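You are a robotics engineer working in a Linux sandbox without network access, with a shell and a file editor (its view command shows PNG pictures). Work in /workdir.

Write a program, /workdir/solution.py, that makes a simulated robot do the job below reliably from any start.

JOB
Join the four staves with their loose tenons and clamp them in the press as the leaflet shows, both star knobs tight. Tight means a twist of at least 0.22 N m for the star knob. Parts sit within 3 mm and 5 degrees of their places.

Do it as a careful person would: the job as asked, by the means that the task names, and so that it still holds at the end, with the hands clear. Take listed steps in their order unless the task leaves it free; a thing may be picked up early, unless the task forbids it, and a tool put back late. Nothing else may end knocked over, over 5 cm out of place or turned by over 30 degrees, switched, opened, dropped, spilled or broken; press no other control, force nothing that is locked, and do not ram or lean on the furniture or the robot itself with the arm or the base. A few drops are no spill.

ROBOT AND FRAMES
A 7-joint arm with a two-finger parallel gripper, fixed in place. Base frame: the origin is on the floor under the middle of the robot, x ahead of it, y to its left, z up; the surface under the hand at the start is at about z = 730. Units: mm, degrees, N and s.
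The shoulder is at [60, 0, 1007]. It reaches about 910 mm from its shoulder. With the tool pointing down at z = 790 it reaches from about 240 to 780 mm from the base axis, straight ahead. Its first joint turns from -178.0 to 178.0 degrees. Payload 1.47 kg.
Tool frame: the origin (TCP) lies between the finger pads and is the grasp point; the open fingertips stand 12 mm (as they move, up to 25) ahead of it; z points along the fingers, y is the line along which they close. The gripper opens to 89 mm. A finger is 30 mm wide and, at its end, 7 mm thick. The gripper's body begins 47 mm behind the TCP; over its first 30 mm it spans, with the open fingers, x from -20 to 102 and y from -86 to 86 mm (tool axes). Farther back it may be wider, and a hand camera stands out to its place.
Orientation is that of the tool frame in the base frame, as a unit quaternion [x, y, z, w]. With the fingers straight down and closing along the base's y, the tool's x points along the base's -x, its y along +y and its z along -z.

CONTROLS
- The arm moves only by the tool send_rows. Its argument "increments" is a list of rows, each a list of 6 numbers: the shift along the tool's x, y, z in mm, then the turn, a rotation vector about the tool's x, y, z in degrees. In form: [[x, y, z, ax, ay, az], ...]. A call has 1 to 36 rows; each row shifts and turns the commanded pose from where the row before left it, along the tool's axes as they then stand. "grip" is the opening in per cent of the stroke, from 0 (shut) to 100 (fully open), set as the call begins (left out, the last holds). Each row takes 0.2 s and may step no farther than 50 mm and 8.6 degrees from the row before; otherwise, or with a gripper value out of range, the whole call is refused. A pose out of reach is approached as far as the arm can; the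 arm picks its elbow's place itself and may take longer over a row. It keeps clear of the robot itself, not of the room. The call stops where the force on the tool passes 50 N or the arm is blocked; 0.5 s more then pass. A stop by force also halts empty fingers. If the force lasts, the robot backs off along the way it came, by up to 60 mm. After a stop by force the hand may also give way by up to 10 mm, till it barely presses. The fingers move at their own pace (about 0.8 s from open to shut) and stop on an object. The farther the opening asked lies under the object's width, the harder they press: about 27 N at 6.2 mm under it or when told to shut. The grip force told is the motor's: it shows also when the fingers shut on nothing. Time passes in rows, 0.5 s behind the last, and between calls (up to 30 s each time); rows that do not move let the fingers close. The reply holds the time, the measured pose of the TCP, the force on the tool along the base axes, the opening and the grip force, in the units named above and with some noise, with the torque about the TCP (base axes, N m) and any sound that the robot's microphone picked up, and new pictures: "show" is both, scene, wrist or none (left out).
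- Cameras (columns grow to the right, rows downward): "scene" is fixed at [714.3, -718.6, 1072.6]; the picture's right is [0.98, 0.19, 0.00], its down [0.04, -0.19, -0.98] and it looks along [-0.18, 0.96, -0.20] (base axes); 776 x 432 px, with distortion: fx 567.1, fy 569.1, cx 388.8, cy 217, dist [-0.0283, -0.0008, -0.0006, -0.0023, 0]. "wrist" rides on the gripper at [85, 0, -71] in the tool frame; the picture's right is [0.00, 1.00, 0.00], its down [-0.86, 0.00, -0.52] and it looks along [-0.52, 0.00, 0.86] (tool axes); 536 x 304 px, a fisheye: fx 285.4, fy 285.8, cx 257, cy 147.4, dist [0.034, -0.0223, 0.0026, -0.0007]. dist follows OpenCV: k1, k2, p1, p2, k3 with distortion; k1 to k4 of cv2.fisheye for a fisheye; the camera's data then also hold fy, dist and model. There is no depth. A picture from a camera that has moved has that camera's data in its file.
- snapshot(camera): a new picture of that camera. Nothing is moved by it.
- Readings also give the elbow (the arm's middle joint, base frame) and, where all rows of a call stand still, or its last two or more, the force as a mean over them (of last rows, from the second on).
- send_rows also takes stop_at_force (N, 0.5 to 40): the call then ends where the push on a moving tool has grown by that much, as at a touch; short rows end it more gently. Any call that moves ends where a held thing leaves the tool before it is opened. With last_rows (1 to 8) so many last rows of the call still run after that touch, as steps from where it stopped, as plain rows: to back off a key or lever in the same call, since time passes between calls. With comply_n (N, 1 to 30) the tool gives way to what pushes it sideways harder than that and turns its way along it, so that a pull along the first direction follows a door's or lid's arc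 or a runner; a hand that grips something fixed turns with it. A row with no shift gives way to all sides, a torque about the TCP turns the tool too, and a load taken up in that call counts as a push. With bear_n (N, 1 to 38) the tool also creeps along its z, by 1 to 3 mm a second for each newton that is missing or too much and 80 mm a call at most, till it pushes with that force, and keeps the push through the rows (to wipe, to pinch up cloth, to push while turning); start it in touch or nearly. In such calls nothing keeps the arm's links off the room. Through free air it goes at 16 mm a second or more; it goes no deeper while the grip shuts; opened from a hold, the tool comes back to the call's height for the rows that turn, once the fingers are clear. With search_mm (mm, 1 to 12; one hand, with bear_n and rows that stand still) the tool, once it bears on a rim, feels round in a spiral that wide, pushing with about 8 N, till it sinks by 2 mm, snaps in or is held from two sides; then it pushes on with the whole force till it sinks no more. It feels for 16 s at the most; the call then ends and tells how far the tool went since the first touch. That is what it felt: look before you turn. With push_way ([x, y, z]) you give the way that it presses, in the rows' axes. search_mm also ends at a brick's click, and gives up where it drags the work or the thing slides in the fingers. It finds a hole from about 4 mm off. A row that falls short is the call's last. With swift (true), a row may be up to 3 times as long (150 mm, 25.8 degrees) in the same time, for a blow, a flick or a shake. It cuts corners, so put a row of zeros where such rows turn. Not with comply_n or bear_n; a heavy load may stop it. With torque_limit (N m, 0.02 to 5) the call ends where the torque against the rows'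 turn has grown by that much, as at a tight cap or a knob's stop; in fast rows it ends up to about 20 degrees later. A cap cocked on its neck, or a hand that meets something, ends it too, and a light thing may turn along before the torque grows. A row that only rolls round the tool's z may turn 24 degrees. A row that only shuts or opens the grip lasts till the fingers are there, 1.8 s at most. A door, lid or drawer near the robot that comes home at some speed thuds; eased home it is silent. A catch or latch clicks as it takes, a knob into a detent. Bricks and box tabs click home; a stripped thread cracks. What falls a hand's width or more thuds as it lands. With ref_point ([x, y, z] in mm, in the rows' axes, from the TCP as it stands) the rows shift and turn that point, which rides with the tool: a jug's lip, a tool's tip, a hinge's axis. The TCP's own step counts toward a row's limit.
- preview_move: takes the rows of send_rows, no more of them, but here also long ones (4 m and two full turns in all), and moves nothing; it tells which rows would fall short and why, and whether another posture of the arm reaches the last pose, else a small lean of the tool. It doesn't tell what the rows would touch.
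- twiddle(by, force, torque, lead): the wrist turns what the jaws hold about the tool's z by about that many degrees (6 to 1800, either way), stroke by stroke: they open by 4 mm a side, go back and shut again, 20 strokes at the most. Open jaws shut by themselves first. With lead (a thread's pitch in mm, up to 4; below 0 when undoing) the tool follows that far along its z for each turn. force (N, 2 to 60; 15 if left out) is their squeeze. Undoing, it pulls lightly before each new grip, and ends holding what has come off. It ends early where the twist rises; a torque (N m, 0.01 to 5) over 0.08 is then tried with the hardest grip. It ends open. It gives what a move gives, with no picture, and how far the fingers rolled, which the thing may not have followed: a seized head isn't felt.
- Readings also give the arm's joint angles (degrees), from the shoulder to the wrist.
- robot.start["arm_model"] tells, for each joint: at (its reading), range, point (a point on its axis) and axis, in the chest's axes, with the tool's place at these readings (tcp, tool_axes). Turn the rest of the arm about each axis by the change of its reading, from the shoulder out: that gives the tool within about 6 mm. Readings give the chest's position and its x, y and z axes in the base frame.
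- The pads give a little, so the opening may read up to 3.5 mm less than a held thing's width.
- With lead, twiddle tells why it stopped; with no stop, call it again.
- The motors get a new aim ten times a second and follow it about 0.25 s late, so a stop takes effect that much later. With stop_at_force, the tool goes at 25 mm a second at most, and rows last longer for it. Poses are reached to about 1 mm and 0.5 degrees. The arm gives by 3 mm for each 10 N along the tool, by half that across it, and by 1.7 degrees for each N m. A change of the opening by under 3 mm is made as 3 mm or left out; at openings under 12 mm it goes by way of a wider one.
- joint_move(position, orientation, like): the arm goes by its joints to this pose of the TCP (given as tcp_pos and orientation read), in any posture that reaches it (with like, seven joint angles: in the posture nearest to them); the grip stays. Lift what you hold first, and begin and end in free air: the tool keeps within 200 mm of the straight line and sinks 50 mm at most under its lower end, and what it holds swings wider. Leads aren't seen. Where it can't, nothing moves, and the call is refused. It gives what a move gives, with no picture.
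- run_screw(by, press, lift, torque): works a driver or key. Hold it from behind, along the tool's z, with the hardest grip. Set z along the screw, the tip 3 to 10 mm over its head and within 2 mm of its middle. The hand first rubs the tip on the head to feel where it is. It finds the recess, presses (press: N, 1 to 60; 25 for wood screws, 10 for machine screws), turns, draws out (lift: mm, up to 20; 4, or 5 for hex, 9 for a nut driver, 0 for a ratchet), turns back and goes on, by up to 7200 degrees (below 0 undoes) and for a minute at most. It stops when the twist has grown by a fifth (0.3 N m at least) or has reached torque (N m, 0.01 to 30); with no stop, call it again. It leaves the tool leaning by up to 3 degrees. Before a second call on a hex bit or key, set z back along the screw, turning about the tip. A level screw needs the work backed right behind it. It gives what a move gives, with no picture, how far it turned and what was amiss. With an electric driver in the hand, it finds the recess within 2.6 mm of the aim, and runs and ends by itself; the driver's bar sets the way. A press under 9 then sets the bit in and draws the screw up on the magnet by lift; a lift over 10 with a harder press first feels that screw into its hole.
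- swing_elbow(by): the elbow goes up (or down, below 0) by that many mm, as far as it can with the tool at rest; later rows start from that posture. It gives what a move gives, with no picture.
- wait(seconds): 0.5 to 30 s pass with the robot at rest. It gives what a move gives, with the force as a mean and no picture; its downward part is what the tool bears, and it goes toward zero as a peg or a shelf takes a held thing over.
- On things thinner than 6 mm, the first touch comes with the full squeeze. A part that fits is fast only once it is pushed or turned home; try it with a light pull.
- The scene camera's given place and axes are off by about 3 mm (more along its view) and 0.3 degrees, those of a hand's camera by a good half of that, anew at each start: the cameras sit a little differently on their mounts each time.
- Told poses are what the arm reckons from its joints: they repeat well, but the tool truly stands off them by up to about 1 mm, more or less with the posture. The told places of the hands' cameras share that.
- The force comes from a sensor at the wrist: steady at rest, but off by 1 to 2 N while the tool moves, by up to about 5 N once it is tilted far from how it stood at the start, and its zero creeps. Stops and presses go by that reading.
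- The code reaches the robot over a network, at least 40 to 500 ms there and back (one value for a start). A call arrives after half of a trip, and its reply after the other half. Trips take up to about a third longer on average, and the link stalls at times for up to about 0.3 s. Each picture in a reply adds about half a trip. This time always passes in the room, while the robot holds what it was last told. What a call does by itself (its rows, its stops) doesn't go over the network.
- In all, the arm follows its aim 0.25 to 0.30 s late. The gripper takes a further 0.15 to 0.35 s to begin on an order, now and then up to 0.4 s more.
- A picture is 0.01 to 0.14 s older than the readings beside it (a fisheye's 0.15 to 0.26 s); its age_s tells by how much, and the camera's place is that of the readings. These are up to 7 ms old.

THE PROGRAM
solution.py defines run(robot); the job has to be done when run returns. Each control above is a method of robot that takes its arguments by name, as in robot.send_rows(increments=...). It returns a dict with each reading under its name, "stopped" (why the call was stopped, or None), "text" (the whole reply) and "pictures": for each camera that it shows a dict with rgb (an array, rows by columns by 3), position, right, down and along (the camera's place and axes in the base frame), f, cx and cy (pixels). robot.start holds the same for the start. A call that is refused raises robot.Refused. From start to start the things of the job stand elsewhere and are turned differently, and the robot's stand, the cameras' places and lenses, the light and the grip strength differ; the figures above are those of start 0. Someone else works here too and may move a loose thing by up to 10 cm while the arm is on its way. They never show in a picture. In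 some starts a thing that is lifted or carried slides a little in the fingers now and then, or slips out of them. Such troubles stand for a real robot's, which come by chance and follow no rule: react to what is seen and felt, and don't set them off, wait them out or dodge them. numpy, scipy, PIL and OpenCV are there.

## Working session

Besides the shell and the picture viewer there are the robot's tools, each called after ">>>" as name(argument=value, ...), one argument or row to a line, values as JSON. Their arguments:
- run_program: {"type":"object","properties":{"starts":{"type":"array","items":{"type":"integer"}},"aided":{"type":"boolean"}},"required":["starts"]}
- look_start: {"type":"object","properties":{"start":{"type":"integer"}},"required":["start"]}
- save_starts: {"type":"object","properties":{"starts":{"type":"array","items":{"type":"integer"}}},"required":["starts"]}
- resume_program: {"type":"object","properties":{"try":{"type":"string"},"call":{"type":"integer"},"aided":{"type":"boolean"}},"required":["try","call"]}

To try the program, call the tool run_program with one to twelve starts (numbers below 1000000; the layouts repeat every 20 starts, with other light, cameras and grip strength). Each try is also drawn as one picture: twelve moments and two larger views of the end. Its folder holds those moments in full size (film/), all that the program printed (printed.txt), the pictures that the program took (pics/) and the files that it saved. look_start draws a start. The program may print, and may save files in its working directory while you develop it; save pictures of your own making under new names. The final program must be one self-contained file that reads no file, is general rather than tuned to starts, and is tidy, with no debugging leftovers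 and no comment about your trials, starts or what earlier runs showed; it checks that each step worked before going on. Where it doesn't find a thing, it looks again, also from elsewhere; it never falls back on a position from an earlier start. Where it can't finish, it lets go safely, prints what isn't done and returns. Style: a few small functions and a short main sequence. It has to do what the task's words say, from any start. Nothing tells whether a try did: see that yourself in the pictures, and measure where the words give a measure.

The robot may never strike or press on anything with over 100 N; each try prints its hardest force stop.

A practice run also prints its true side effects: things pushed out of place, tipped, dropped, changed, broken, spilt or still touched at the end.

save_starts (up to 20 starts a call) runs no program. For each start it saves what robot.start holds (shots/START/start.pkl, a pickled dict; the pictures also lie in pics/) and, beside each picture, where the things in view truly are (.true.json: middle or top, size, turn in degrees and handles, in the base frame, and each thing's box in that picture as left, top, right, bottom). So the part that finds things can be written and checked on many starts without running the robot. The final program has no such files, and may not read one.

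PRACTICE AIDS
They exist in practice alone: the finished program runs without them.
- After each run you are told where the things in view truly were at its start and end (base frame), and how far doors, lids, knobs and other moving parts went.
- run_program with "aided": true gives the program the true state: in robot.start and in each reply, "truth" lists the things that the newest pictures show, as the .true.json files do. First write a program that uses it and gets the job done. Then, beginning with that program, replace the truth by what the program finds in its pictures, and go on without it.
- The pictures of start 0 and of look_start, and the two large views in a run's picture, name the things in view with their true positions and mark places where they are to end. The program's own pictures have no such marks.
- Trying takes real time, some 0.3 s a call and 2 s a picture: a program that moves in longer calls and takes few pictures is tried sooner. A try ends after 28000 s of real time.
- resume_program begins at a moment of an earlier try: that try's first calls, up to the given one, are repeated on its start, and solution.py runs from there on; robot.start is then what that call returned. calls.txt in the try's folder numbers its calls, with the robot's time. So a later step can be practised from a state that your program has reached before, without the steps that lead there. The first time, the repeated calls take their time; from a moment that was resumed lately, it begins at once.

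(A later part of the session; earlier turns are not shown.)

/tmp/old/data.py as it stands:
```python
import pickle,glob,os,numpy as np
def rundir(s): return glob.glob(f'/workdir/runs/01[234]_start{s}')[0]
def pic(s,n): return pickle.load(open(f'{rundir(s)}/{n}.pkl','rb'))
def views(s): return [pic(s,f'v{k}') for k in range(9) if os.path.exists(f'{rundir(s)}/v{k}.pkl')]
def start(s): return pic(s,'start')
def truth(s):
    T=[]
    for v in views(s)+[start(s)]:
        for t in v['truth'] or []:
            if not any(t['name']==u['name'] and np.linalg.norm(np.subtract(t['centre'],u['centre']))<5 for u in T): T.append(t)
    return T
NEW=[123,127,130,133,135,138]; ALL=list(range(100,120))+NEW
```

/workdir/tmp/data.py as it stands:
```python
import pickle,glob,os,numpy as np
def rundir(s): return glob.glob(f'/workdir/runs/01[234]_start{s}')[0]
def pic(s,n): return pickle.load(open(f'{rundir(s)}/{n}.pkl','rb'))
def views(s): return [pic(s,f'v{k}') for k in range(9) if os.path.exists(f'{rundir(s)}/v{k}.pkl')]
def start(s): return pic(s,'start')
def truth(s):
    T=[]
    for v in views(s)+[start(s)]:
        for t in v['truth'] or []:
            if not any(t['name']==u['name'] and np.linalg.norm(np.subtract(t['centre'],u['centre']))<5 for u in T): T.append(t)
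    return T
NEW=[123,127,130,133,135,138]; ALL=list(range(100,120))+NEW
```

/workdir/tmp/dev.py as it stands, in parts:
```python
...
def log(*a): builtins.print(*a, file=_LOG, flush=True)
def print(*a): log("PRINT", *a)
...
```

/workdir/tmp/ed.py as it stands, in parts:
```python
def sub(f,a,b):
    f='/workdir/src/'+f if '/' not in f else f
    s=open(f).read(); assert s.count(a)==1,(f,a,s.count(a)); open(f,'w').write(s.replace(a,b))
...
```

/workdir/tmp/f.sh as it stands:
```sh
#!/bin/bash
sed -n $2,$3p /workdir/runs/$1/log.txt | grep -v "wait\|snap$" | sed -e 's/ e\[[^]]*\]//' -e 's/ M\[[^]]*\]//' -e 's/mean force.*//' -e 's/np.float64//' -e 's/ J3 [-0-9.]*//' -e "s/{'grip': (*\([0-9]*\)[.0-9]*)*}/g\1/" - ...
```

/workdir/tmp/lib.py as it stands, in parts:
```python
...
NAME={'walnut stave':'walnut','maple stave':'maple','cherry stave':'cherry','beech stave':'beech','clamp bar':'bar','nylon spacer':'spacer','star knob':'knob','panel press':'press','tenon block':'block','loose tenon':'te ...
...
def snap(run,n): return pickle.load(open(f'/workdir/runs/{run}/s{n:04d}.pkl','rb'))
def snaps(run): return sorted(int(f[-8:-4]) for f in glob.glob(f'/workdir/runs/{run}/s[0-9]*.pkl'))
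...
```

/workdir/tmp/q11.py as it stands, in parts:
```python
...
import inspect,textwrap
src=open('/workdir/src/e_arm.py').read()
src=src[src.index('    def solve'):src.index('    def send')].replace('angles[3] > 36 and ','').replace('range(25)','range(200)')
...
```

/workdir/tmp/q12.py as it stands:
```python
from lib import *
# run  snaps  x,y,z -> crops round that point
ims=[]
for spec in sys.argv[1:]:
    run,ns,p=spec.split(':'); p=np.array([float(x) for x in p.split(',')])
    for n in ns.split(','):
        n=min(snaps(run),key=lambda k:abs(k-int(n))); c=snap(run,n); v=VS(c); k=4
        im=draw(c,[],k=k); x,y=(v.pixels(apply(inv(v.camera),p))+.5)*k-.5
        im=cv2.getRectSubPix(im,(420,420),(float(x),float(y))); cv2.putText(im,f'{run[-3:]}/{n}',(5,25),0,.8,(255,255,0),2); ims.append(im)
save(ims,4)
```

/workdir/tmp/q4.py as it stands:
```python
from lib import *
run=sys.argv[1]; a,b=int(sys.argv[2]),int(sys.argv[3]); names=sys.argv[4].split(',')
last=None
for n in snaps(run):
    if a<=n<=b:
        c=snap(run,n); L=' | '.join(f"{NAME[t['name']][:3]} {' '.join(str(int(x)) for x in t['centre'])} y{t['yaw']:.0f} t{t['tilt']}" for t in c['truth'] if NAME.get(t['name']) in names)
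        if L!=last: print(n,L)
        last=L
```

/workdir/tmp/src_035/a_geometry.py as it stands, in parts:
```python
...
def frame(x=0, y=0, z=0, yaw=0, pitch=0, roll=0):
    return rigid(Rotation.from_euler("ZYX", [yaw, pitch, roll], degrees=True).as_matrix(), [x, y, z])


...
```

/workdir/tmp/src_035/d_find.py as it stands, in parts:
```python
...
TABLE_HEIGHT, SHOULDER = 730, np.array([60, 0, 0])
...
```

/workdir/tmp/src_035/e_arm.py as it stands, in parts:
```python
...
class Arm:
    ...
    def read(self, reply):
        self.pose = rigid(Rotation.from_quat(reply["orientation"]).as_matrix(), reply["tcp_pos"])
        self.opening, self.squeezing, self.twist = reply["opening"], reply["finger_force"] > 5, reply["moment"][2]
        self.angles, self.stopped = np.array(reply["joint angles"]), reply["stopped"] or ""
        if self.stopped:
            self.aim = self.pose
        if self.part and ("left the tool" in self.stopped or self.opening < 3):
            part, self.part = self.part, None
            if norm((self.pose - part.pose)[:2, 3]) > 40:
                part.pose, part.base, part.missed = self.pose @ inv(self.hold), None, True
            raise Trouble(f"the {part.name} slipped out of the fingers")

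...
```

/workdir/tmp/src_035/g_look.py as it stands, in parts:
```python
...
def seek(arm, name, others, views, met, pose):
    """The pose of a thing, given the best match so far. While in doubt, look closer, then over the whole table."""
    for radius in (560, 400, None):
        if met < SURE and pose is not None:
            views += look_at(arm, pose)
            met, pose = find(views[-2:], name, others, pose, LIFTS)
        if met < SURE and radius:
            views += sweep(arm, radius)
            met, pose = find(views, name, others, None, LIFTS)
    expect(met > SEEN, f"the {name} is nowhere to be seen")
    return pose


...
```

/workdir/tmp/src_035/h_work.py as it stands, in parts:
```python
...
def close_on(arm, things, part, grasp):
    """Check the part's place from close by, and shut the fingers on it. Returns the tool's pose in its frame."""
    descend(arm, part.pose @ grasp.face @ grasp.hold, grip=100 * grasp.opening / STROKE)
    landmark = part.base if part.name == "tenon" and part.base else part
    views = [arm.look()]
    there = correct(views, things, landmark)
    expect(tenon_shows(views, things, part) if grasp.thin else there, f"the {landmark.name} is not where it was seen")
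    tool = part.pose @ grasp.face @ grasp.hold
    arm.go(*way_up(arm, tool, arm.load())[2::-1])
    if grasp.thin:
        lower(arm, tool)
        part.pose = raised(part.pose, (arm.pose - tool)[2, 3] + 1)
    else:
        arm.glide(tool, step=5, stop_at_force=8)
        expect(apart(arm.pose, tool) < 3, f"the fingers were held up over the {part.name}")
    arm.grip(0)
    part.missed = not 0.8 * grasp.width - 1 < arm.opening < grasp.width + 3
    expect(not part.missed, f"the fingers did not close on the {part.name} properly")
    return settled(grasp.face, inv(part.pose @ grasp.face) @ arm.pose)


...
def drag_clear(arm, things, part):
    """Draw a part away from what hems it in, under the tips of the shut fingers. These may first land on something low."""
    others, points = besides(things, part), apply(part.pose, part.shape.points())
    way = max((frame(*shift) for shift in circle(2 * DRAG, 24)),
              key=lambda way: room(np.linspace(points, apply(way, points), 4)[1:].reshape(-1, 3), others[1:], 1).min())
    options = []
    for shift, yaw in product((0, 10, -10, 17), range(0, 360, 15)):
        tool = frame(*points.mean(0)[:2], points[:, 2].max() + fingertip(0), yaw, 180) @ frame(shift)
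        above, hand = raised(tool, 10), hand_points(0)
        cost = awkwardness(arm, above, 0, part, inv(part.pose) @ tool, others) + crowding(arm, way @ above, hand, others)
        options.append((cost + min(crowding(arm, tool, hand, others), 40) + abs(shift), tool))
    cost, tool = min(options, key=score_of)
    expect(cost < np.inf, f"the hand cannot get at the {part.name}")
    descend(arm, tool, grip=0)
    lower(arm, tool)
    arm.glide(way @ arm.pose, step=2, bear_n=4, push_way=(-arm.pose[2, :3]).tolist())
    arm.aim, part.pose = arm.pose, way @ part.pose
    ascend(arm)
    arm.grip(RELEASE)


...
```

>>> run_program(
  starts=[508,509,510,511,512,513,514,515,516,517,518,519],
  aided=true,
)

```text
start 508: the program ran to its end; ended at 1445 s after 726 calls; force stops 1, the hardest at 50 N; side effects: press bar was dropped, not set down; picture: runs/035_start508/film.png
truly, at the start (base frame, mm): walnut stave middle [244.0, 520.0, 761.0], turned -45.0 degrees; loose tenon middle [651.0, 149.0, 760.0], turned -45.0 degrees; loose tenon middle [687.0, 114.0, 760.0], turned -45.0 degrees; maple stave middle [138.0, 414.0, 757.0], turned -45.0 degrees; loose tenon middle [722.0, 78.0, 760.0], turned -45.0 degrees; loose tenon middle [685.0, 183.0, 760.0], turned -45.0 degrees; cherry stave middle [224.0, 614.0, 758.0], turned -51.0 degrees; loose tenon middle [721.0, 148.0, 760.0], turned -45.0 degrees; loose tenon middle [756.0, 112.0, 760.0], turned -45.0 degrees; beech stave middle [207.0, 456.0, 759.0], turned -33.0 degrees; clamp bar middle [361.0, 205.0, 751.0], turned -45.0 degrees; nylon spacer middle [627.0, 374.0, 735.0], turned 2.0 degrees; nylon spacer middle [665.0, -78.0, 745.0], turned 153.0 degrees; star knob middle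 [571.0, 122.0, 752.0], turned -106.0 degrees; star knob middle [566.0, 25.0, 752.0], turned 72.0 degrees; panel press middle [470.0, 315.0, 854.0], turned -45.0 degrees
truly, at the end (base frame, mm): walnut stave middle [470.0, 315.0, 791.0], turned -45.0 degrees; loose tenon middle [664.0, -2.0, 755.0], turned 15.0 degrees; loose tenon middle [814.0, 53.0, 743.0], turned -13.0 degrees; maple stave middle [138.0, 414.0, 757.0], turned -45.0 degrees; loose tenon middle [204.0, 528.0, 743.0], turned 62.0 degrees; loose tenon middle [180.0, 560.0, 756.0], turned 105.0 degrees; cherry stave middle [224.0, 614.0, 758.0], turned -51.0 degrees; loose tenon middle [314.0, 473.0, 743.0], turned 164.0 degrees; loose tenon middle [763.0, 116.0, 760.0], turned -45.0 degrees; beech stave middle [207.0, 456.0, 759.0], turned -33.0 degrees; clamp bar middle [377.0, 208.0, 751.0], turned -45.0 degrees; nylon spacer middle [627.0, 374.0, 735.0], turned 2.0 degrees; nylon spacer middle [665.0, -78.0, 745.0], turned 153.0 degrees; star knob middle [554.0, 109.0, 752.0], turned -135.0 degrees; star knob middle [566.0, 25.0, 752.0], turned 72.0 degrees; striped board leaflet middle [452.0, 670.0, 863.0], turned -46.0 degrees

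start 509: the program ran to its end; ended at 1452 s after 627 calls; force stops 0; side effects: press knob0 on the floor; picture: runs/035_start509/film.png
truly, at the start (base frame, mm): walnut stave middle [438.0, 576.0, 761.0], turned -43.0 degrees; loose tenon middle [687.0, 185.0, 760.0], turned -45.0 degrees; loose tenon middle [722.0, 149.0, 760.0], turned -45.0 degrees; maple stave middle [173.0, 449.0, 757.0], turned -45.0 degrees; loose tenon middle [757.0, 114.0, 760.0], turned -45.0 degrees; loose tenon middle [721.0, 218.0, 760.0], turned -45.0 degrees; cherry stave middle [325.0, 561.0, 758.0], turned 164.0 degrees; loose tenon middle [756.0, 183.0, 760.0], turned -45.0 degrees; loose tenon middle [791.0, 148.0, 760.0], turned -45.0 degrees; beech stave middle [205.0, 361.0, 759.0], turned 138.0 degrees; clamp bar middle [396.0, 240.0, 751.0], turned -45.0 degrees; nylon spacer middle [653.0, 73.0, 745.0], turned -42.0 degrees; nylon spacer middle [659.0, -31.0, 745.0], turned -104.0 degrees; star knob middle [311.0, 249.0, 752.0], turned 126.0 degrees; star knob middle [750.0, 33.0, 752.0], turned 39.0 degrees
truly, at the end (base frame, mm): walnut stave middle [505.0, 350.0, 791.0], turned -45.0 degrees; loose tenon middle [646.0, 242.0, 743.0], turned -52.0 degrees; loose tenon middle [284.0, 475.0, 755.0], turned 165.0 degrees; maple stave middle [173.0, 449.0, 757.0], turned -45.0 degrees; loose tenon middle [757.0, 114.0, 760.0], turned -45.0 degrees; loose tenon middle [721.0, 218.0, 760.0], turned -45.0 degrees; cherry stave middle [325.0, 561.0, 758.0], turned 164.0 degrees; loose tenon middle [756.0, 183.0, 760.0], turned -45.0 degrees; loose tenon middle [791.0, 148.0, 760.0], turned -45.0 degrees; beech stave middle [222.0, -46.0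, 65.0], turned -63.0 degrees; clamp bar middle [496.0, 135.0, 751.0], turned -45.0 degrees; nylon spacer middle [653.0, 73.0, 745.0], turned -42.0 degrees; nylon spacer middle [659.0, -31.0, 745.0], turned -104.0 degrees; star knob middle [750.0, 33.0, 752.0], turned 39.0 degrees; panel press middle [506.0, 350.0, 854.0], turned -45.0 degrees; striped board parts board middle [470.0, 315.0, 735.0], turned -45.0 degrees

start 510: the program ran to its end; ended at 1990 s after 723 calls; force stops 0; side effects: none; picture: runs/035_start510/film.png
truly, at the start (base frame, mm): walnut stave middle [455.0, 224.0, 761.0], turned -90.0 degrees; loose tenon middle [516.0, -405.0, 760.0], turned -90.0 degrees; loose tenon middle [516.0, -455.0, 760.0], turned -90.0 degrees; maple stave middle [608.0, 20.0, 757.0], turned -93.0 degrees; loose tenon middle [516.0, -505.0, 760.0], turned -90.0 degrees; loose tenon middle [564.0, -405.0, 760.0], turned -90.0 degrees; cherry stave middle [565.0, 145.0, 758.0], turned -90.0 degrees; loose tenon middle [564.0, -455.0, 760.0], turned -90.0 degrees; loose tenon middle [564.0, -505.0, 760.0], turned -90.0 degrees; beech stave middle [415.0, 145.0, 759.0], turned -90.0 degrees; clamp bar middle [350.0, -160.0, 751.0], turned -90.0 degrees; nylon spacer middle [283.0, -257.0, 741.0], turned -136.0 degrees; nylon spacer middle [393.0, -522.0, 745.0], turned -162.0 degrees; star knob middle [338.0, -476.0, 752.0], turned 35.0 degrees; star knob middle [684.0, -491.0, 741.0], turned 57.0 degrees
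truly, at the end (base frame, mm): walnut stave middle [505.0, -159.0, 791.0], turned -90.0 degrees; loose tenon middle [379.0, -31.0, 756.0], turned -180.0 degrees; loose tenon middle [516.0, -455.0, 760.0], turned -90.0 degrees; maple stave middle [608.0, 20.0, 757.0], turned -93.0 degrees; loose tenon middle [516.0, -505.0, 760.0], turned -90.0 degrees; loose tenon middle [418.0, -385.0, 756.0], turned 60.0 degrees; cherry stave middle [510.0, 201.0, 758.0], turned -90.0 degrees; loose tenon middle [564.0, -455.0, 760.0], turned -90.0 degrees; loose tenon middle [564.0, -505.0, 760.0], turned -90.0 degrees; beech stave middle [415.0, 145.0, 759.0], turned -90.0 degrees; clamp bar middle [350.0, -160.0, 751.0], turned -90.0 degrees; nylon spacer middle [283.0, -257.0, 741.0], turned -136.0 degrees; nylon spacer middle [393.0, -522.0, 745.0], turned -162.0 degrees; star knob middle [338.0, -476.0, 752.0], turned 35.0 degrees; star knob middle [684.0, -491.0, 741.0], turned 57.0 degrees; striped board leaflet middle [748.0, 82.0, 863.0], turned -89.0 degrees

start 511: the program ran to its end; ended at 2240 s after 940 calls; force stops 0; side effects: press beech on the floor; press beech was dropped, not set down; picture: runs/035_start511/film.png
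truly, at the start (base frame, mm): walnut stave middle [467.0, 227.0, 761.0], turned -93.0 degrees; loose tenon middle [516.0, -305.0, 760.0], turned -90.0 degrees; loose tenon middle [516.0, -355.0, 760.0], turned -90.0 degrees; maple stave middle [315.0, 275.0, 757.0], turned -90.0 degrees; loose tenon middle [516.0, -405.0, 760.0], turned -90.0 degrees; loose tenon middle [564.0, -305.0, 760.0], turned -90.0 degrees; cherry stave middle [565.0, 245.0, 758.0], turned -90.0 degrees; loose tenon middle [564.0, -355.0, 760.0], turned -90.0 degrees; loose tenon middle [564.0, -405.0, 760.0], turned -90.0 degrees; beech stave middle [405.0, 333.0, 759.0], turned -81.0 degrees; clamp bar middle [312.0, -288.0, 751.0], turned 102.0 degrees; nylon spacer middle [443.0, -249.0, 745.0], turned 71.0 degrees; nylon spacer middle [463.0, -293.0, 745.0], turned -91.0 degrees; star knob middle [421.0, -458.0, 752.0], turned -60.0 degrees; star knob middle [731.0, -464.0, 741.0], turned 92.0 degrees; panel press middle [505.0, -60.0, 854.0], turned -90.0 degrees
truly, at the end (base frame, mm): walnut stave middle [505.0, -60.0, 791.0], turned 90.0 degrees; loose tenon middle [473.0, -269.0, 743.0], turned 41.0 degrees; loose tenon middle [492.0, 184.0, 755.0], turned -90.0 degrees; maple stave middle [312.0, 275.0, 757.0], turned -89.0 degrees; loose tenon middle [516.0, -405.0, 760.0], turned -90.0 degrees; loose tenon middle [417.0, 9.0, 743.0], turned -160.0 degrees; cherry stave middle [565.0, 245.0, 758.0], turned -90.0 degrees; loose tenon middle [564.0, -355.0, 760.0], turned -90.0 degrees; loose tenon middle [564.0, -405.0, 760.0], turned -90.0 degrees; clamp bar middle [312.0, -288.0, 751.0], turned 102.0 degrees; nylon spacer middle [443.0, -249.0, 745.0], turned 71.0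 degrees; nylon spacer middle [463.0, -293.0, 745.0], turned -92.0 degrees; star knob middle [421.0, -458.0, 752.0], turned -60.0 degrees; star knob middle [731.0, -464.0, 741.0], turned 92.0 degrees; tenon block middle [540.0, -355.0, 749.0], turned -90.0 degrees; panel press middle [505.0, -60.0, 854.0], turned -90.0 degrees
truly, parts that move: light switch rocker turns from -7 (shut) to 7 (open) degrees: 7 at the start, 7 to 7 on the way, 7 at the end

start 512: the program ran to its end; ended at 1212 s after 630 calls; force stops 0; side effects: none; picture: runs/035_start512/film.png
truly, at the start (base frame, mm): walnut stave middle [490.0, 195.0, 761.0], turned -90.0 degrees; loose tenon middle [516.0, -355.0, 760.0], turned -90.0 degrees; loose tenon middle [516.0, -405.0, 760.0], turned -90.0 degrees; maple stave middle [328.0, 178.0, 757.0], turned -64.0 degrees; loose tenon middle [516.0, -455.0, 760.0], turned -90.0 degrees; loose tenon middle [564.0, -355.0, 760.0], turned -90.0 degrees; cherry stave middle [579.0, 267.0, 758.0], turned 88.0 degrees; loose tenon middle [564.0, -405.0, 760.0], turned -90.0 degrees; loose tenon middle [564.0, -455.0, 760.0], turned -90.0 degrees; beech stave middle [415.0, 195.0, 759.0], turned -90.0 degrees; clamp bar middle [350.0, -110.0, 751.0], turned -90.0 degrees; nylon spacer middle [572.0, -515.0, 745.0], turned 41.0 degrees; nylon spacer middle [690.0, -326.0, 735.0], turned 26.0 degrees; star knob middle [292.0, -247.0, 752.0], turned 45.0 degrees; star knob middle [452.0, -399.0, 752.0], turned -46.0 degrees
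truly, at the end (base frame, mm): walnut stave middle [505.0, -110.0, 791.0], turned -90.0 degrees; loose tenon middle [547.0, 154.0, 755.0], turned 180.0 degrees; loose tenon middle [516.0, -405.0, 760.0], turned -90.0 degrees; maple stave middle [328.0, 178.0, 757.0], turned -64.0 degrees; loose tenon middle [516.0, -455.0, 760.0], turned -90.0 degrees; loose tenon middle [564.0, -355.0, 760.0], turned -90.0 degrees; cherry stave middle [688.0, 252.0, 836.0], turned 164.0 degrees; loose tenon middle [564.0, -405.0, 760.0], turned -90.0 degrees; loose tenon middle [564.0, -455.0, 760.0], turned -90.0 degrees; beech stave middle [415.0, 195.0, 759.0], turned -90.0 degrees; clamp bar middle [350.0, -110.0, 751.0], turned -90.0 degrees; nylon spacer middle [572.0, -515.0, 745.0], turned 41.0 degrees; nylon spacer middle [690.0, -326.0, 735.0], turned 26.0 degrees; star knob middle [292.0, -247.0, 752.0], turned 45.0 degrees; star knob middle [452.0, -399.0, 752.0], turned -46.0 degrees; striped board leaflet middle [748.0, 109.0, 863.0], turned -91.0 degrees
truly, parts that move: light switch rocker turns from -7 (shut) to 7 (open) degrees: 7 at the start, 7 to 7 on the way, 7 at the end

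start 513: the program ran to its end; ended at 1471 s after 668 calls; force stops 1, the hardest at 50 N; side effects: press maple on the floor; press beech was dropped, not set down; picture: runs/035_start513/film.png
truly, at the start (base frame, mm): walnut stave middle [173.0, 590.0, 761.0], turned -45.0 degrees; loose tenon middle [581.0, 220.0, 760.0], turned -45.0 degrees; loose tenon middle [616.0, 185.0, 760.0], turned -45.0 degrees; maple stave middle [19.0, 477.0, 757.0], turned 141.0 degrees; loose tenon middle [651.0, 149.0, 760.0], turned -45.0 degrees; loose tenon middle [614.0, 254.0, 760.0], turned -45.0 degrees; cherry stave middle [226.0, 643.0, 758.0], turned -45.0 degrees; loose tenon middle [650.0, 218.0, 760.0], turned -45.0 degrees; loose tenon middle [685.0, 183.0, 760.0], turned -45.0 degrees; beech stave middle [120.0, 537.0, 759.0], turned -45.0 degrees; clamp bar middle [290.0, 276.0, 751.0], turned -45.0 degrees; nylon spacer middle [435.0, 148.0, 745.0], turned 180.0 degrees; nylon spacer middle [687.0, 86.0, 745.0], turned 24.0 degrees; star knob middle [244.0, 213.0, 744.0], turned -45.0 degrees; star knob middle [552.0, 24.0, 752.0], turned -131.0 degrees
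truly, at the end (base frame, mm): walnut stave middle [399.0, 386.0, 791.0], turned -45.0 degrees; loose tenon middle [798.0, 339.0, 733.0], turned -90.0 degrees; loose tenon middle [616.0, 185.0, 760.0], turned -45.0 degrees; loose tenon middle [651.0, 149.0, 760.0], turned -45.0 degrees; loose tenon middle [165.0, 524.0, 755.0], turned 105.0 degrees; cherry stave middle [226.0, 643.0, 758.0], turned -45.0 degrees; loose tenon middle [650.0, 218.0, 760.0], turned -45.0 degrees; loose tenon middle [685.0, 183.0, 760.0], turned -45.0 degrees; beech stave middle [143.0, 303.0, 741.0], turned 114.0 degrees; clamp bar middle [290.0, 276.0, 751.0], turned -45.0 degrees; nylon spacer middle [435.0, 148.0, 745.0], turned 180.0 degrees; nylon spacer middle [687.0, 86.0, 745.0], turned 24.0 degrees; star knob middle [244.0, 213.0, 744.0], turned -45.0 degrees; star knob middle [552.0, 24.0, 752.0], turned -131.0 degrees; striped board leaflet middle [371.0, 753.0, 863.0], turned -46.0 degrees; panel press middle [400.0, 385.0, 854.0], turned -45.0 degrees

start 514: the program ran to its end; ended at 1573 s after 772 calls; force stops 0; side effects: press tenon00 on the floor; press bar was dropped, not set down; picture: runs/035_start514/film.png
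truly, at the start (base frame, mm): walnut stave middle [490.0, 295.0, 761.0], turned -90.0 degrees; loose tenon middle [516.0, -255.0, 760.0], turned -90.0 degrees; loose tenon middle [516.0, -305.0, 760.0], turned -90.0 degrees; maple stave middle [340.0, 295.0, 757.0], turned -90.0 degrees; loose tenon middle [516.0, -355.0, 760.0], turned -90.0 degrees; loose tenon middle [564.0, -255.0, 760.0], turned -90.0 degrees; cherry stave middle [547.0, 310.0, 758.0], turned 78.0 degrees; loose tenon middle [564.0, -305.0, 760.0], turned -90.0 degrees; loose tenon middle [564.0, -355.0, 760.0], turned -90.0 degrees; beech stave middle [413.0, 348.0, 759.0], turned -89.0 degrees; clamp bar middle [365.0, -35.0, 751.0], turned -91.0 degrees; nylon spacer middle [273.0, 30.0, 735.0], turned -132.0 degrees; nylon spacer middle [548.0, -422.0, 745.0], turned -2.0 degrees; star knob middle [436.0, -338.0, 752.0], turned -28.0 degrees; star knob middle [388.0, -232.0, 752.0], turned 97.0 degrees; panel press middle [505.0, -10.0, 854.0], turned -90.0 degrees
truly, at the end (base frame, mm): walnut stave middle [505.0, -10.0, 791.0], turned -90.0 degrees; loose tenon middle [588.0, -263.0, 753.0], turned 92.0 degrees; maple stave middle [340.0, 295.0, 757.0], turned -90.0 degrees; loose tenon middle [514.0, -356.0, 760.0], turned -88.0 degrees; loose tenon middle [344.0, -389.0, 756.0], turned -60.0 degrees; cherry stave middle [547.0, 310.0, 758.0], turned 78.0 degrees; loose tenon middle [345.0, -59.0, 755.0], turned -90.0 degrees; loose tenon middle [562.0, -355.0, 760.0], turned -88.0 degrees; beech stave middle [413.0, 348.0, 759.0], turned -89.0 degrees; clamp bar middle [473.0, 351.0, 751.0], turned 90.0 degrees; nylon spacer middle [273.0, 30.0, 735.0], turned -132.0 degrees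; nylon spacer middle [548.0, -422.0, 745.0], turned -2.0 degrees; star knob middle [436.0, -338.0, 752.0], turned -28.0 degrees; star knob middle [388.0, -232.0, 752.0], turned 97.0 degrees; panel press middle [505.0, -10.0, 854.0], turned -90.0 degrees; striped board parts board middle [455.0, -10.0, 735.0], turned -90.0 degrees

start 515: the program ran to its end; ended at 1453 s after 657 calls; force stops 0; side effects: press maple on the floor; press maple was dropped, not set down; picture: runs/035_start515/film.png
truly, at the start (base frame, mm): walnut stave middle [244.0, 590.0, 761.0], turned -45.0 degrees; loose tenon middle [651.0, 220.0, 760.0], turned -45.0 degrees; loose tenon middle [687.0, 185.0, 760.0], turned -45.0 degrees; maple stave middle [76.0, 519.0, 757.0], turned -71.0 degrees; loose tenon middle [722.0, 149.0, 760.0], turned -45.0 degrees; loose tenon middle [685.0, 254.0, 760.0], turned -45.0 degrees; cherry stave middle [259.0, 709.0, 758.0], turned 141.0 degrees; loose tenon middle [721.0, 218.0, 760.0], turned -45.0 degrees; loose tenon middle [756.0, 183.0, 760.0], turned -45.0 degrees; beech stave middle [208.0, 570.0, 759.0], turned -49.0 degrees; clamp bar middle [375.0, 267.0, 751.0], turned -52.0 degrees; nylon spacer middle [783.0, 111.0, 745.0], turned -92.0 degrees; nylon spacer middle [573.0, -41.0, 735.0], turned 152.0 degrees; star knob middle [845.0, 194.0, 744.0], turned 130.0 degrees; star knob middle [546.0, 59.0, 752.0], turned 23.0 degrees; striped board parts board middle [435.0, 350.0, 735.0], turned -45.0 degrees
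truly, at the end (base frame, mm): walnut stave middle [470.0, 385.0, 791.0], turned 135.0 degrees; loose tenon middle [651.0, 220.0, 760.0], turned -45.0 degrees; loose tenon middle [687.0, 185.0, 760.0], turned -45.0 degrees; loose tenon middle [722.0, 149.0, 760.0], turned -45.0 degrees; loose tenon middle [685.0, 254.0, 760.0], turned -45.0 degrees; cherry stave middle [259.0, 709.0, 758.0], turned 141.0 degrees; loose tenon middle [721.0, 218.0, 760.0], turned -45.0 degrees; loose tenon middle [756.0, 183.0, 760.0], turned -45.0 degrees; beech stave middle [216.0, 575.0, 759.0], turned -52.0 degrees; clamp bar middle [365.0, 256.0, 751.0], turned -47.0 degrees; nylon spacer middle [783.0, 111.0, 745.0], turned -92.0 degrees; nylon spacer middle [573.0, -41.0, 735.0], turned 152.0 degrees; star knob middle [845.0, 194.0, 744.0], turned 130.0 degrees; star knob middle [546.0, 59.0, 752.0], turned 23.0 degrees; striped board leaflet middle [443.0, 754.0, 863.0], turned -44.0 degrees; light switch rocker middle [270.0, 1048.0, 1193.0], turned to 7.0 degrees (shut -7.0, open 7.0)
truly, parts that move: light switch rocker turns from -7 (shut) to 7 (open) degrees: 7 at the start, 7 to 7 on the way, 7 at the end

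start 516: the program ran to its end; ended at 1402 s after 736 calls; force stops 0; side effects: none; picture: runs/035_start516/film.png
truly, at the start (base frame, mm): walnut stave middle [209.0, 555.0, 761.0], turned -45.0 degrees; loose tenon middle [616.0, 185.0, 760.0], turned -45.0 degrees; loose tenon middle [651.0, 149.0, 760.0], turned -45.0 degrees; maple stave middle [103.0, 449.0, 757.0], turned -45.0 degrees; loose tenon middle [687.0, 114.0, 760.0], turned -45.0 degrees; loose tenon middle [650.0, 218.0, 760.0], turned -45.0 degrees; cherry stave middle [83.0, 556.0, 758.0], turned -29.0 degrees; loose tenon middle [685.0, 183.0, 760.0], turned -45.0 degrees; loose tenon middle [721.0, 148.0, 760.0], turned -45.0 degrees; beech stave middle [101.0, 383.0, 759.0], turned 126.0 degrees; clamp bar middle [325.0, 240.0, 751.0], turned -45.0 degrees; nylon spacer middle [645.0, -16.0, 745.0], turned -16.0 degrees; nylon spacer middle [345.0, 139.0, 745.0], turned -116.0 degrees; star knob middle [588.0, -94.0, 752.0], turned -170.0 degrees; star knob middle [698.0, 20.0, 752.0], turned -64.0 degrees
truly, at the end (base frame, mm): walnut stave middle [434.0, 350.0, 791.0], turned -45.0 degrees; loose tenon middle [412.0, 341.0, 785.0], turned -138.0 degrees; loose tenon middle [651.0, 149.0, 760.0], turned -45.0 degrees; maple stave middle [103.0, 449.0, 757.0], turned -45.0 degrees; loose tenon middle [687.0, 115.0, 761.0], turned -45.0 degrees; loose tenon middle [183.0, 637.0, 756.0], turned -135.0 degrees; cherry stave middle [131.0, 557.0, 758.0], turned -45.0 degrees; loose tenon middle [685.0, 183.0, 760.0], turned -45.0 degrees; loose tenon middle [721.0, 148.0, 760.0], turned -45.0 degrees; beech stave middle [522.0, 37.0, 759.0], turned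 75.0 degrees; clamp bar middle [325.0, 240.0, 751.0], turned -45.0 degrees; nylon spacer middle [345.0, 139.0, 745.0], turned -116.0 degrees; star knob middle [588.0, -94.0, 752.0], turned -170.0 degrees; star knob middle [698.0, 20.0, 752.0], turned -64.0 degrees; striped board leaflet middle [414.0, 696.0, 863.0], turned -46.0 degrees

start 517: the program ran to its end; ended at 2036 s after 878 calls; force stops 0; side effects: none; picture: runs/035_start517/film.png
truly, at the start (base frame, mm): walnut stave middle [209.0, 555.0, 761.0], turned -45.0 degrees; loose tenon middle [616.0, 185.0, 760.0], turned -45.0 degrees; loose tenon middle [651.0, 149.0, 760.0], turned -45.0 degrees; maple stave middle [103.0, 449.0, 757.0], turned -45.0 degrees; loose tenon middle [687.0, 114.0, 760.0], turned -45.0 degrees; loose tenon middle [650.0, 218.0, 760.0], turned -45.0 degrees; cherry stave middle [262.0, 608.0, 758.0], turned -45.0 degrees; loose tenon middle [685.0, 183.0, 760.0], turned -45.0 degrees; loose tenon middle [721.0, 148.0, 760.0], turned -45.0 degrees; beech stave middle [174.0, 461.0, 759.0], turned 132.0 degrees; clamp bar middle [340.0, 224.0, 751.0], turned -29.0 degrees; nylon spacer middle [601.0, 250.0, 745.0], turned 65.0 degrees; nylon spacer middle [644.0, -16.0, 745.0], turned -42.0 degrees; star knob middle [486.0, 93.0, 752.0], turned 35.0 degrees; star knob middle [703.0, 41.0, 752.0], turned 140.0 degrees; panel press middle [435.0, 350.0, 854.0], turned -45.0 degrees
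truly, at the end (base frame, mm): walnut stave middle [435.0, 350.0, 791.0], turned -45.0 degrees; loose tenon middle [327.0, 232.0, 755.0], turned 135.0 degrees; loose tenon middle [651.0, 149.0, 760.0], turned -45.0 degrees; maple stave middle [103.0, 449.0, 757.0], turned -45.0 degrees; loose tenon middle [687.0, 114.0, 760.0], turned -45.0 degrees; loose tenon middle [353.0, 385.0, 785.0], turned 67.0 degrees; cherry stave middle [262.0, 608.0, 758.0], turned -45.0 degrees; loose tenon middle [685.0, 183.0, 760.0], turned -45.0 degrees; loose tenon middle [721.0, 148.0, 760.0], turned -45.0 degrees; beech stave middle [132.0, 583.0, 759.0], turned -45.0 degrees; clamp bar middle [133.0, 503.0, 751.0], turned 135.0 degrees; nylon spacer middle [573.0, -30.0, 752.0], turned -145.0 degrees; nylon spacer middle [559.0, 1.0, 745.0], turned 66.0 degrees; star knob middle [486.0, 93.0, 752.0], turned 35.0 degrees; star knob middle [703.0, 41.0, 752.0], turned 140.0 degrees; panel press middle [435.0, 350.0, 854.0], turned -45.0 degrees

start 518: the program ran to its end; ended at 1528 s after 843 calls; force stops 2, the hardest at 50 N; side effects: press cherry on the floor; press knob0 on the floor; press cherry was dropped, not set down; picture: runs/035_start518/film.png
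truly, at the start (base frame, mm): walnut stave middle [244.0, 520.0, 761.0], turned -45.0 degrees; loose tenon middle [651.0, 149.0, 760.0], turned -45.0 degrees; loose tenon middle [687.0, 114.0, 760.0], turned -45.0 degrees; maple stave middle [138.0, 414.0, 757.0], turned -45.0 degrees; loose tenon middle [722.0, 78.0, 760.0], turned -45.0 degrees; loose tenon middle [685.0, 183.0, 760.0], turned -45.0 degrees; cherry stave middle [307.0, 607.0, 758.0], turned 132.0 degrees; loose tenon middle [721.0, 148.0, 760.0], turned -45.0 degrees; loose tenon middle [756.0, 112.0, 760.0], turned -45.0 degrees; beech stave middle [191.0, 467.0, 759.0], turned -45.0 degrees; clamp bar middle [361.0, 205.0, 751.0], turned -45.0 degrees; nylon spacer middle [507.0, -42.0, 741.0], turned -44.0 degrees; nylon spacer middle [814.0, 87.0, 745.0], turned -14.0 degrees; star knob middle [327.0, 158.0, 752.0], turned -104.0 degrees; star knob middle [655.0, 1.0, 752.0], turned -98.0 degrees; panel press middle [470.0, 315.0, 854.0], turned -45.0 degrees
truly, at the end (base frame, mm): walnut stave middle [470.0, 315.0, 791.0], turned -45.0 degrees; loose tenon middle [575.0, 248.0, 797.0], turned -36.0 degrees; loose tenon middle [555.0, 56.0, 756.0], turned -135.0 degrees; maple stave middle [138.0, 414.0, 757.0], turned -45.0 degrees; loose tenon middle [722.0, 78.0, 760.0], turned -45.0 degrees; loose tenon middle [743.0, 419.0, 733.0], turned -7.0 degrees; cherry stave middle [180.0, -214.0, 9.0], turned 19.0 degrees; loose tenon middle [721.0, 148.0, 760.0], turned -45.0 degrees; loose tenon middle [756.0, 112.0, 760.0], turned -45.0 degrees; beech stave middle [191.0, 467.0, 759.0], turned -45.0 degrees; clamp bar middle [361.0, 205.0, 751.0], turned -45.0 degrees; nylon spacer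 middle [507.0, -42.0, 741.0], turned -44.0 degrees; nylon spacer middle [814.0, 87.0, 745.0], turned -14.0 degrees; star knob middle [674.0, 210.0, 19.0], turned 17.0 degrees; star knob middle [655.0, 1.0, 752.0], turned -98.0 degrees
truly, parts that move: light switch rocker turns from -7 (shut) to 7 (open) degrees: 7 at the start, 7 to 7 on the way, 7 at the end

start 519: the program ran to its end; ended at 1192 s after 629 calls; force stops 0; side effects: press bar was dropped, not set down; picture: runs/035_start519/film.png
truly, at the start (base frame, mm): walnut stave middle [315.0, 520.0, 761.0], turned -45.0 degrees; loose tenon middle [722.0, 149.0, 760.0], turned -45.0 degrees; loose tenon middle [757.0, 114.0, 760.0], turned -45.0 degrees; maple stave middle [144.0, 450.0, 757.0], turned 113.0 degrees; loose tenon middle [793.0, 78.0, 760.0], turned -45.0 degrees; loose tenon middle [756.0, 183.0, 760.0], turned -45.0 degrees; cherry stave middle [318.0, 591.0, 758.0], turned 125.0 degrees; loose tenon middle [791.0, 148.0, 760.0], turned -45.0 degrees; loose tenon middle [827.0, 112.0, 760.0], turned -45.0 degrees; beech stave middle [262.0, 467.0, 759.0], turned -45.0 degrees; clamp bar middle [431.0, 205.0, 751.0], turned -45.0 degrees; nylon spacer middle [894.0, 210.0, 735.0], turned 10.0 degrees; nylon spacer middle [651.0, -123.0, 735.0], turned -175.0 degrees; star knob middle [657.0, 56.0, 752.0], turned 81.0 degrees; star knob middle [774.0, -58.0, 752.0], turned 163.0 degrees
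truly, at the end (base frame, mm): walnut stave middle [541.0, 314.0, 791.0], turned -45.0 degrees; loose tenon middle [553.0, 503.0, 739.0], turned 46.0 degrees; loose tenon middle [586.0, 238.0, 785.0], turned 38.0 degrees; maple stave middle [144.0, 450.0, 757.0], turned 113.0 degrees; loose tenon middle [793.0, 78.0, 760.0], turned -45.0 degrees; loose tenon middle [774.0, 478.0, 733.0], turned -75.0 degrees; cherry stave middle [318.0, 591.0, 758.0], turned 125.0 degrees; loose tenon middle [680.0, -54.0, 743.0], turned 43.0 degrees; loose tenon middle [827.0, 112.0, 760.0], turned -45.0 degrees; beech stave middle [262.0, 467.0, 759.0], turned -45.0 degrees; clamp bar middle [448.0, 180.0, 751.0], turned -46.0 degrees; nylon spacer middle [894.0, 210.0, 735.0], turned 10.0 degrees; nylon spacer middle [651.0, -123.0, 735.0], turned -175.0 degrees; star knob middle [653.0, 55.0, 752.0], turned -166.0 degrees; star knob middle [774.0, -58.0, 752.0], turned 163.0 degrees; tenon block middle [774.0, 131.0, 749.0], turned -45.0 degrees
```

```bash
cd /workdir; sed -i 's/ *stops so far.*$//' runs/035_*/log.txt; for d in runs/035_*; do echo "== ${d: -3}"; grep -h "^DROP\|^RESULT\|^PRINT\|^drop\|^> drag" $d/log.txt | grep -v "^drop: the .* slipped" | sed -e 's/PRINT the//' -e 's/ @call / @/' -e 's/is not where it was seen/notseen/' -e 's/RESULT [a-z]*/=>/' -e 's/fingers did not close on the/noclose/' -e 's/hand cannot get at the/noget/' -e 's/is nowhere to be seen/nowhere/' -e 's/ calls / /' | tr '\n' ';' | sed 's/;DROP/\nD/g'; echo; done
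```

```text
== 508
DROP tenon 0 941 @108; noclose knob properly;> drag_clear tenon @168; tenon does not come to lie handily;=> got 149 @111
D tenon 0.64 1068 @261; tenon slipped out of the fingers;=> got 57 @264
D tenon 0.21 1070 @322;=> got 73 @325
D bar 0 1023 @423;=> got 16 @426
D bar 0 1012 @444;=> got 16 @447
D bar 0.43 1055 @464;=> got 16 @467
D tenon 0 980 @508; tenon slipped out of the fingers;=> got 105 @511
D tenon 0.13 1070 @617; tenon slipped out of the fingers;=> got 105 @620;
== 509
DROP tenon 0.28 1068 @109;=> got 38 @112
D tenon 0 1068 @151;=> got 63 @154
D tenon 0.21 1067 @218;> drag_clear tenon @228; noget tenon;> drag_clear tenon @234; noget tenon;> drag_clear tenon @240; noget tenon;=> got 34 @221
D beech 0 967 @279; noclose beech properly; beech notseen; beech notseen; beech notseen;=> FAILED 344 @282;
== 510
DROP tenon 0.9 1068 @113;=> got 63 @116
D tenon 0 970 @181;=> got 71 @184
D tenon 0.72 1068 @256;=> got 16 @259; cherry does not come to lie handily; cherry does not come to lie handily; cherry does not come to lie handily; cherry does not come to lie handily;
== 511
 tenon slipped out of the fingers
D tenon 0 916 @189; tenon slipped out of the fingers;=> got 83 @192
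D tenon 0.82 1067 @276; tenon slipped out of the fingers;=> got 64 @279
D tenon 0 910 @345;=> got 39 @348
D beech 0 982 @412; beech slipped out of the fingers;=> got 70 @415
D beech 0.71 1147 @486;=> got 50 @489
D beech 0 1073 @541; beech notseen; beech notseen; beech notseen; beech notseen;=> FAILED 395 @544;
== 512
DROP cherry 0 965 @112;=> got 52 @115
D cherry 0 1045 @175; cherry nowhere; cherry nowhere; cherry nowhere; cherry nowhere;=> FAILED 361 @178
D tenon 0 1011 @556;=> got 64 @559;
== 513
DROP beech 0 1056 @96;=> got 16 @99
D beech 0 921 @117;=> got 52 @120
D beech 0 1146 @173; beech notseen; noclose beech properly; beech notseen; beech notseen;=> FAILED 253 @176
D tenon 0 967 @447;=> got 86 @450
D tenon 0.38 1069 @537;> drag_clear tenon @580; noget tenon;=> got 55 @540
D tenon 0.5 1068 @596;=> got 62 @599;
== 514
DROP tenon 0.51 1067 @110;=> got 40 @113
D tenon 0 1034 @155;=> got 78 @158
D tenon 0 1059 @238;=> got 38 @241
D bar 0 1048 @303;=> got 16 @306
D bar 0.52 1055 @323;=> got 16 @326
D bar 0 932 @344;=> got 23 @347; tenon notseen
D tenon 0.38 1069 @489;> drag_clear tenon @499;> drag_clear tenon @518;> drag_clear tenon @530;> drag_clear tenon @549;> drag_clear tenon @649; tenon does not come to lie handily; tenon nowhere;=> got 273 @492;
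== 515
 walnut slipped out of the fingers
D maple 0.86 1063 @185; maple notseen;=> got 96 @188
D maple 0 1058 @286;=> got 50 @289
D maple 1.0 1143 @340; maple nowhere; maple notseen; maple nowhere; maple notseen;=> FAILED 313 @343;
== 516
DROP tenon 0 940 @111;=> got 69 @114
D tenon 0.84 1067 @184; tenon notseen;=> got 193 @187
D tenon 0 944 @382;=> got 101 @385
D cherry 0.43 1063 @509;=> got 51 @512
D cherry 0.61 1145 @564;=> got 155 @567;
== 517
DROP beech 0 1028 @109;=> got 16 @112
D beech 0 982 @130; fingers were held up over the beech;=> got 70 @133
D beech 0 966 @205;=> got 51 @208
D tenon 0.57 1068 @282; tenon notseen; tenon notseen;=> got 38 @285
D tenon 0.69 1070 @324;=> got 120 @327
D tenon 0.9 1069 @448;=> got 67 @451
D spacer 0 953 @542;=> got 17 @545
D spacer 0.34 1052 @563;=> got 16 @566
D spacer 0 900 @584;=> got 17 @587; tenon notseen; tenon notseen; tenon notseen;
== 518
DROP tenon 0.47 1066 @111; tenon nowhere; tenon nowhere;=> got 169 @114
D tenon 0.85 1068 @284; noclose tenon properly;=> got 108 @287
D tenon 0 1014 @397;=> got 16 @400
D cherry 0.21 1064 @439;=> got 84 @442
D cherry 0 882 @528;=> got 52 @531
D cherry 0.99 1144 @584; cherry nowhere; cherry nowhere; cherry nowhere; cherry nowhere;=> FAILED 256 @587;
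== 519
 walnut slipped out of the fingers; walnut slipped out of the fingers
D tenon 0.65 1068 @155;> drag_clear tenon @198; noget tenon;> drag_clear tenon @204; noget tenon;=> got 61 @158
D tenon 0.79 1069 @220;> drag_clear tenon @242; noget tenon;> drag_clear tenon @254; noget tenon;=> got 46 @223
D tenon 0 1070 @270;> drag_clear tenon @310; noget tenon;> drag_clear tenon @316; noget tenon;=> got 58 @273
D bar 0.25 1055 @370;=> got 16 @373
D bar 0 973 @391;=> got 17 @394
D bar 0 1006 @413;=> got 16 @416;> drag_clear tenon @451; noget tenon;> drag_clear tenon @463; noget tenon;> drag_clear tenon @475; noget tenon;> drag_clear tenon @487; noget tenon
D knob 0 977 @504;=> got 72 @507
D knob 0.13 1057 @580;=> got 39 @583;
```

```bash
cd /workdir/tmp; cat > s9.py <<'E'
from lib import *
import re
for f in sorted(glob.glob('/workdir/runs/0*/log.txt')):
    run=f.split('/')[-2]
    if run[:3] not in('016','019','021','022','025','026','031','032','034','035'): continue
    L=open(f).read().split('\n')
    for i,l in enumerate(L):
        if l.startswith('PRINT') and 'slipped' in l:
            if any(x.startswith('DROP') for x in L[max(0,i-7):i]): continue
            m=[re.match(r'\s+(\d+) (\w+).*? t\d+ (\[[^]]*\])',x) for x in L[max(0,i-4):i]]; m=[x for x in m if x]
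            if not m: continue
            n=int(m[-1][1]); name=l.split()[2]; p=np.array(eval(m[-1][3])); p0=np.array(eval(m[-2][3])) if len(m)>1 else p
            if 'left the tool' not in L[i-1] and run[:3] in('022','025','026'): continue
            ns=[k for k in snaps(run) if k>n][:4]; nb=[k for k in snaps(run) if k<n][-1]
            B=[t for t in snap(run,nb)['truth'] or [] if NAME.get(t['name'])==name]
            A=[t for k in ns for t in snap(run,k)['truth'] or [] if NAME.get(t['name'])==name and all(norm(np.subtract(t['centre'],b['centre']))>1.5 for b in B)]
            a=A[-1] if A else None
            print(run[:3],run[-3:],name,m[-1][2],'from z',int(p0[2]),'to',int(p[2]),'moved',int(norm((p-p0)[:2])),'| lands',a and (int(norm((a['centre']-p)[:2])),int(a['centre'][2]),a['tilt']))
E
python s9.py
```

```text
016 210 beech send9 from z 800 to 1066 moved 0 | lands (97, 749, 90)
016 210 beech send9 from z 882 to 1066 moved 1 | lands (18, 855, 90)
016 211 knob send9 from z 786 to 961 moved 0 | lands (136, 744, 45)
016 214 maple send9 from z 797 to 921 moved 0 | lands (29, 749, 90)
019 305 beech send12 from z 801 to 968 moved 0 | lands (237, 1041, 0)
019 305 bar send12 from z 790 to 853 moved 0 | lands (123, 1037, 0)
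019 305 spacer send12 from z 786 to 1052 moved 0 | lands (12, 745, 180)
019 305 spacer send12 from z 786 to 1052 moved 1 | lands (272, 1030, 180)
019 305 spacer join from z 1055 to 1056 moved 16 | lands (52, 752, 90)
019 312 walnut send12 from z 804 to 860 moved 0 | lands (27, 749, 90)
019 313 bar send8 from z 981 to 1043 moved 0 | lands (4, 965, 6)
019 318 walnut send17 from z 874 to 843 moved 5 | lands (15, 791, 90)
021 401 beech send12 from z 801 to 1006 moved 0 | lands (2, 759, 0)
021 401 beech send12 from z 801 to 941 moved 0 | lands (330, 1045, 0)
021 401 knob join from z 1058 to 1059 moved 40 | lands (68, 752, 180)
021 405 tenon send12 from z 806 to 890 moved 0 | lands (438, 1041, 0)
021 412 maple send12 from z 796 to 872 moved 0 | lands (221, 1042, 0)
021 412 bar send4 from z 770 to 790 moved 0 | lands (74, 1036, 0)
022 401 tenon send8 from z 808 to 1068 moved 0 | lands (456, 1041, 0)
022 416 tenon join from z 1069 to 1068 moved 224 | lands (330, 1040, 8)
025 420 tenon send12 from z 802 to 987 moved 0 | lands (359, 1041, 0)
025 428 tenon send12 from z 789 to 1009 moved 22 | lands (138, 743, 90)
025 428 tenon join from z 1054 to 1093 moved 58 | lands (248, 733, 90)
025 439 tenon join from z 1054 to 1049 moved 238 | lands (359, 743, 90)
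025 439 tenon join from z 1054 to 1068 moved 295 | lands (297, 743, 90)
026 442 cherry send12 from z 800 to 1063 moved 0 | lands (302, 1042, 0)
026 442 spacer send12 from z 787 to 1048 moved 0 | lands (453, 1031, 0)
026 442 knob send9 from z 1057 to 828 moved 0 | lands (18, 759, 90)
026 443 tenon join from z 1067 to 1072 moved 245 | lands (100, 785, 90)
026 443 tenon send3 from z 843 to 833 moved 2 | lands (118, 743, 90)
026 447 walnut send12 from z 809 to 955 moved 0 | lands (70, 9, 90)
026 452 bar send4 from z 768 to 788 moved 0 | lands (165, 1037, 0)
026 458 tenon send12 from z 807 to 1008 moved 0 | lands (13, 760, 90)
026 458 tenon send12 from z 807 to 1002 moved 13 | lands (30, 760, 90)
026 458 cherry send12 from z 794 to 863 moved 1 | lands (13, 756, 91)
031 474 tenon send12 from z 807 to 971 moved 1 | lands (26, 760, 90)
031 476 walnut join from z 1069 to 1080 moved 226 | lands (40, 749, 90)
031 476 maple send12 from z 796 to 956 moved 0 | lands (176, 1042, 0)
031 478 tenon send10 from z 808 to 1066 moved 38 | lands (79, 761, 5)
031 478 spacer join from z 1052 to 1052 moved 340 | lands (0, 1030, 0)
031 482 tenon send9 from z 808 to 1012 moved 0 | lands (367, 1041, 0)
032 491 tenon join from z 1068 to 1102 moved 143 | lands (188, 743, 90)
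032 495 knob join from z 1062 to 1057 moved 713 | lands (25, 752, 0)
034 497 cherry send4 from z 770 to 790 moved 1 | lands None
034 502 tenon send12 from z 807 to 1046 moved 62 | lands (620, 743, 90)
034 505 tenon send12 from z 780 to 1020 moved 1 | lands (47, 733, 90)
035 508 tenon join from z 1054 to 1051 moved 36 | lands (13, 743, 90)
035 508 tenon send12 from z 785 to 865 moved 0 | lands (574, 761, 8)
035 508 tenon send12 from z 788 to 1054 moved 1 | lands (642, 755, 0)
035 511 tenon send12 from z 807 to 940 moved 0 | lands (48, 743, 90)
035 511 tenon send9 from z 1055 to 937 moved 0 | lands (63, 743, 90)
035 511 tenon join from z 1052 to 1057 moved 288 | lands (225, 743, 90)
035 511 beech send12 from z 801 to 961 moved 0 | lands (44, 749, 90)
035 515 walnut send12 from z 803 to 925 moved 0 | lands (35, 749, 90)
035 519 walnut send12 from z 805 to 1070 moved 0 | lands (33, 761, 0)
035 519 walnut send12 from z 804 to 874 moved 0 | lands (468, 1046, 0)
```

```bash
cd /workdir; n=$(grep -n "RESULT tenon got calls 16" runs/035_start510/log.txt | cut -d: -f1); tmp/f.sh 035_start510 $n $((n+62)) 150 | grep -v "^ [0-9]* \(join\|send\)"; tail -3 runs/035_start510/log.txt | cut -c1-200
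```

```text
RESULT tenon got calls 16 @call 259
> set_aside @call 275
> locate cherry @call 283
refit: cherry met 0.81 [564.2 145.7 776.8] y-89.8 t0 moved [0.2 -0.1 0. -0.1] T[565 145 758] y-90 t0 d(local)[0.7 0.8 -0.8]
easiest_grasp: None
> rearrange cherry @call 289
easiest_grasp: cost 0 face [0. 0. 1.] lean 0 at [-0. 0. 2.9] open 40
refit: cherry met 0.88 [564.2 145. 776.8] y-89.9 t0 moved [0.7 -0. 0. -0.1] T[565 145 758] y-90 t0 d(local)[-0. 0.8 -0.8]
> set_aside @call 298
> locate cherry @call 305
refit: cherry met 0.76 [509.3 199.8 776.8] y90.3 t0 moved [-1.1 0.1 -0. 0.2] T[510 199 758] y90 t0 d(local)[-0.8 -0.7 -0.8]
easiest_grasp: None
> rearrange cherry @call 311
easiest_grasp: cost 0 face [0. 0. 1.] lean 0 at [-0. 0. 2.9] open 40
refit: cherry met 0.84 [509.8 200.4 776.8] y90.3 t0 moved [0.7 -0.5 0. 0. ] T[510 199 758] y90 t0 d(local)[-1.4 -0.2 -0.8]
> set_aside @call 320
  723 send8  t1990 [509.4, 202.1, 1050.3] e[0.3 0.9 0.3] F[-0.3, -0.4, -0.8] M[0.06, -0.03, 0.0] op32.3 J3 1.7 J7 -65.6 
PRINT the cherry does not come to lie handily
END
```

```bash
cd /workdir/tmp; python - <<'E'
from ed import *
sub('e_arm.py','part.pose, part.base, part.missed = self.pose @ inv(self.hold), None, True','part.pose, part.base, part.missed = frame(*self.pose[:2, 3], TABLE_HEIGHT), None, True')
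E
python q12.py 035_start509:224,227:646,242,743 035_start514:495,517,529,548,580:588,-263,753 035_start513:179:143,303,741 035_start512:181,184:688,252,836 035_start516:190:412,341,785 035_start517:288:353,385,785 035_start519:230,233:586,238,785 035_start519:191:553,503,739 035_start518:130:575,248,797; for s in 514; do python q4.py 035_start$s 490 700 tenon | sed 's/.*| ten \(5[0-9][0-9] -2[0-9][0-9][^|]*\).*/\1/' | cut -c1-160; done
```

```text
595 -263 752 y90 t135 
592 -263 752 y91 t136 
591 -263 752 y91 t136 
589 -263 753 y92 t138 
588 -263 753 y92 t138 
```

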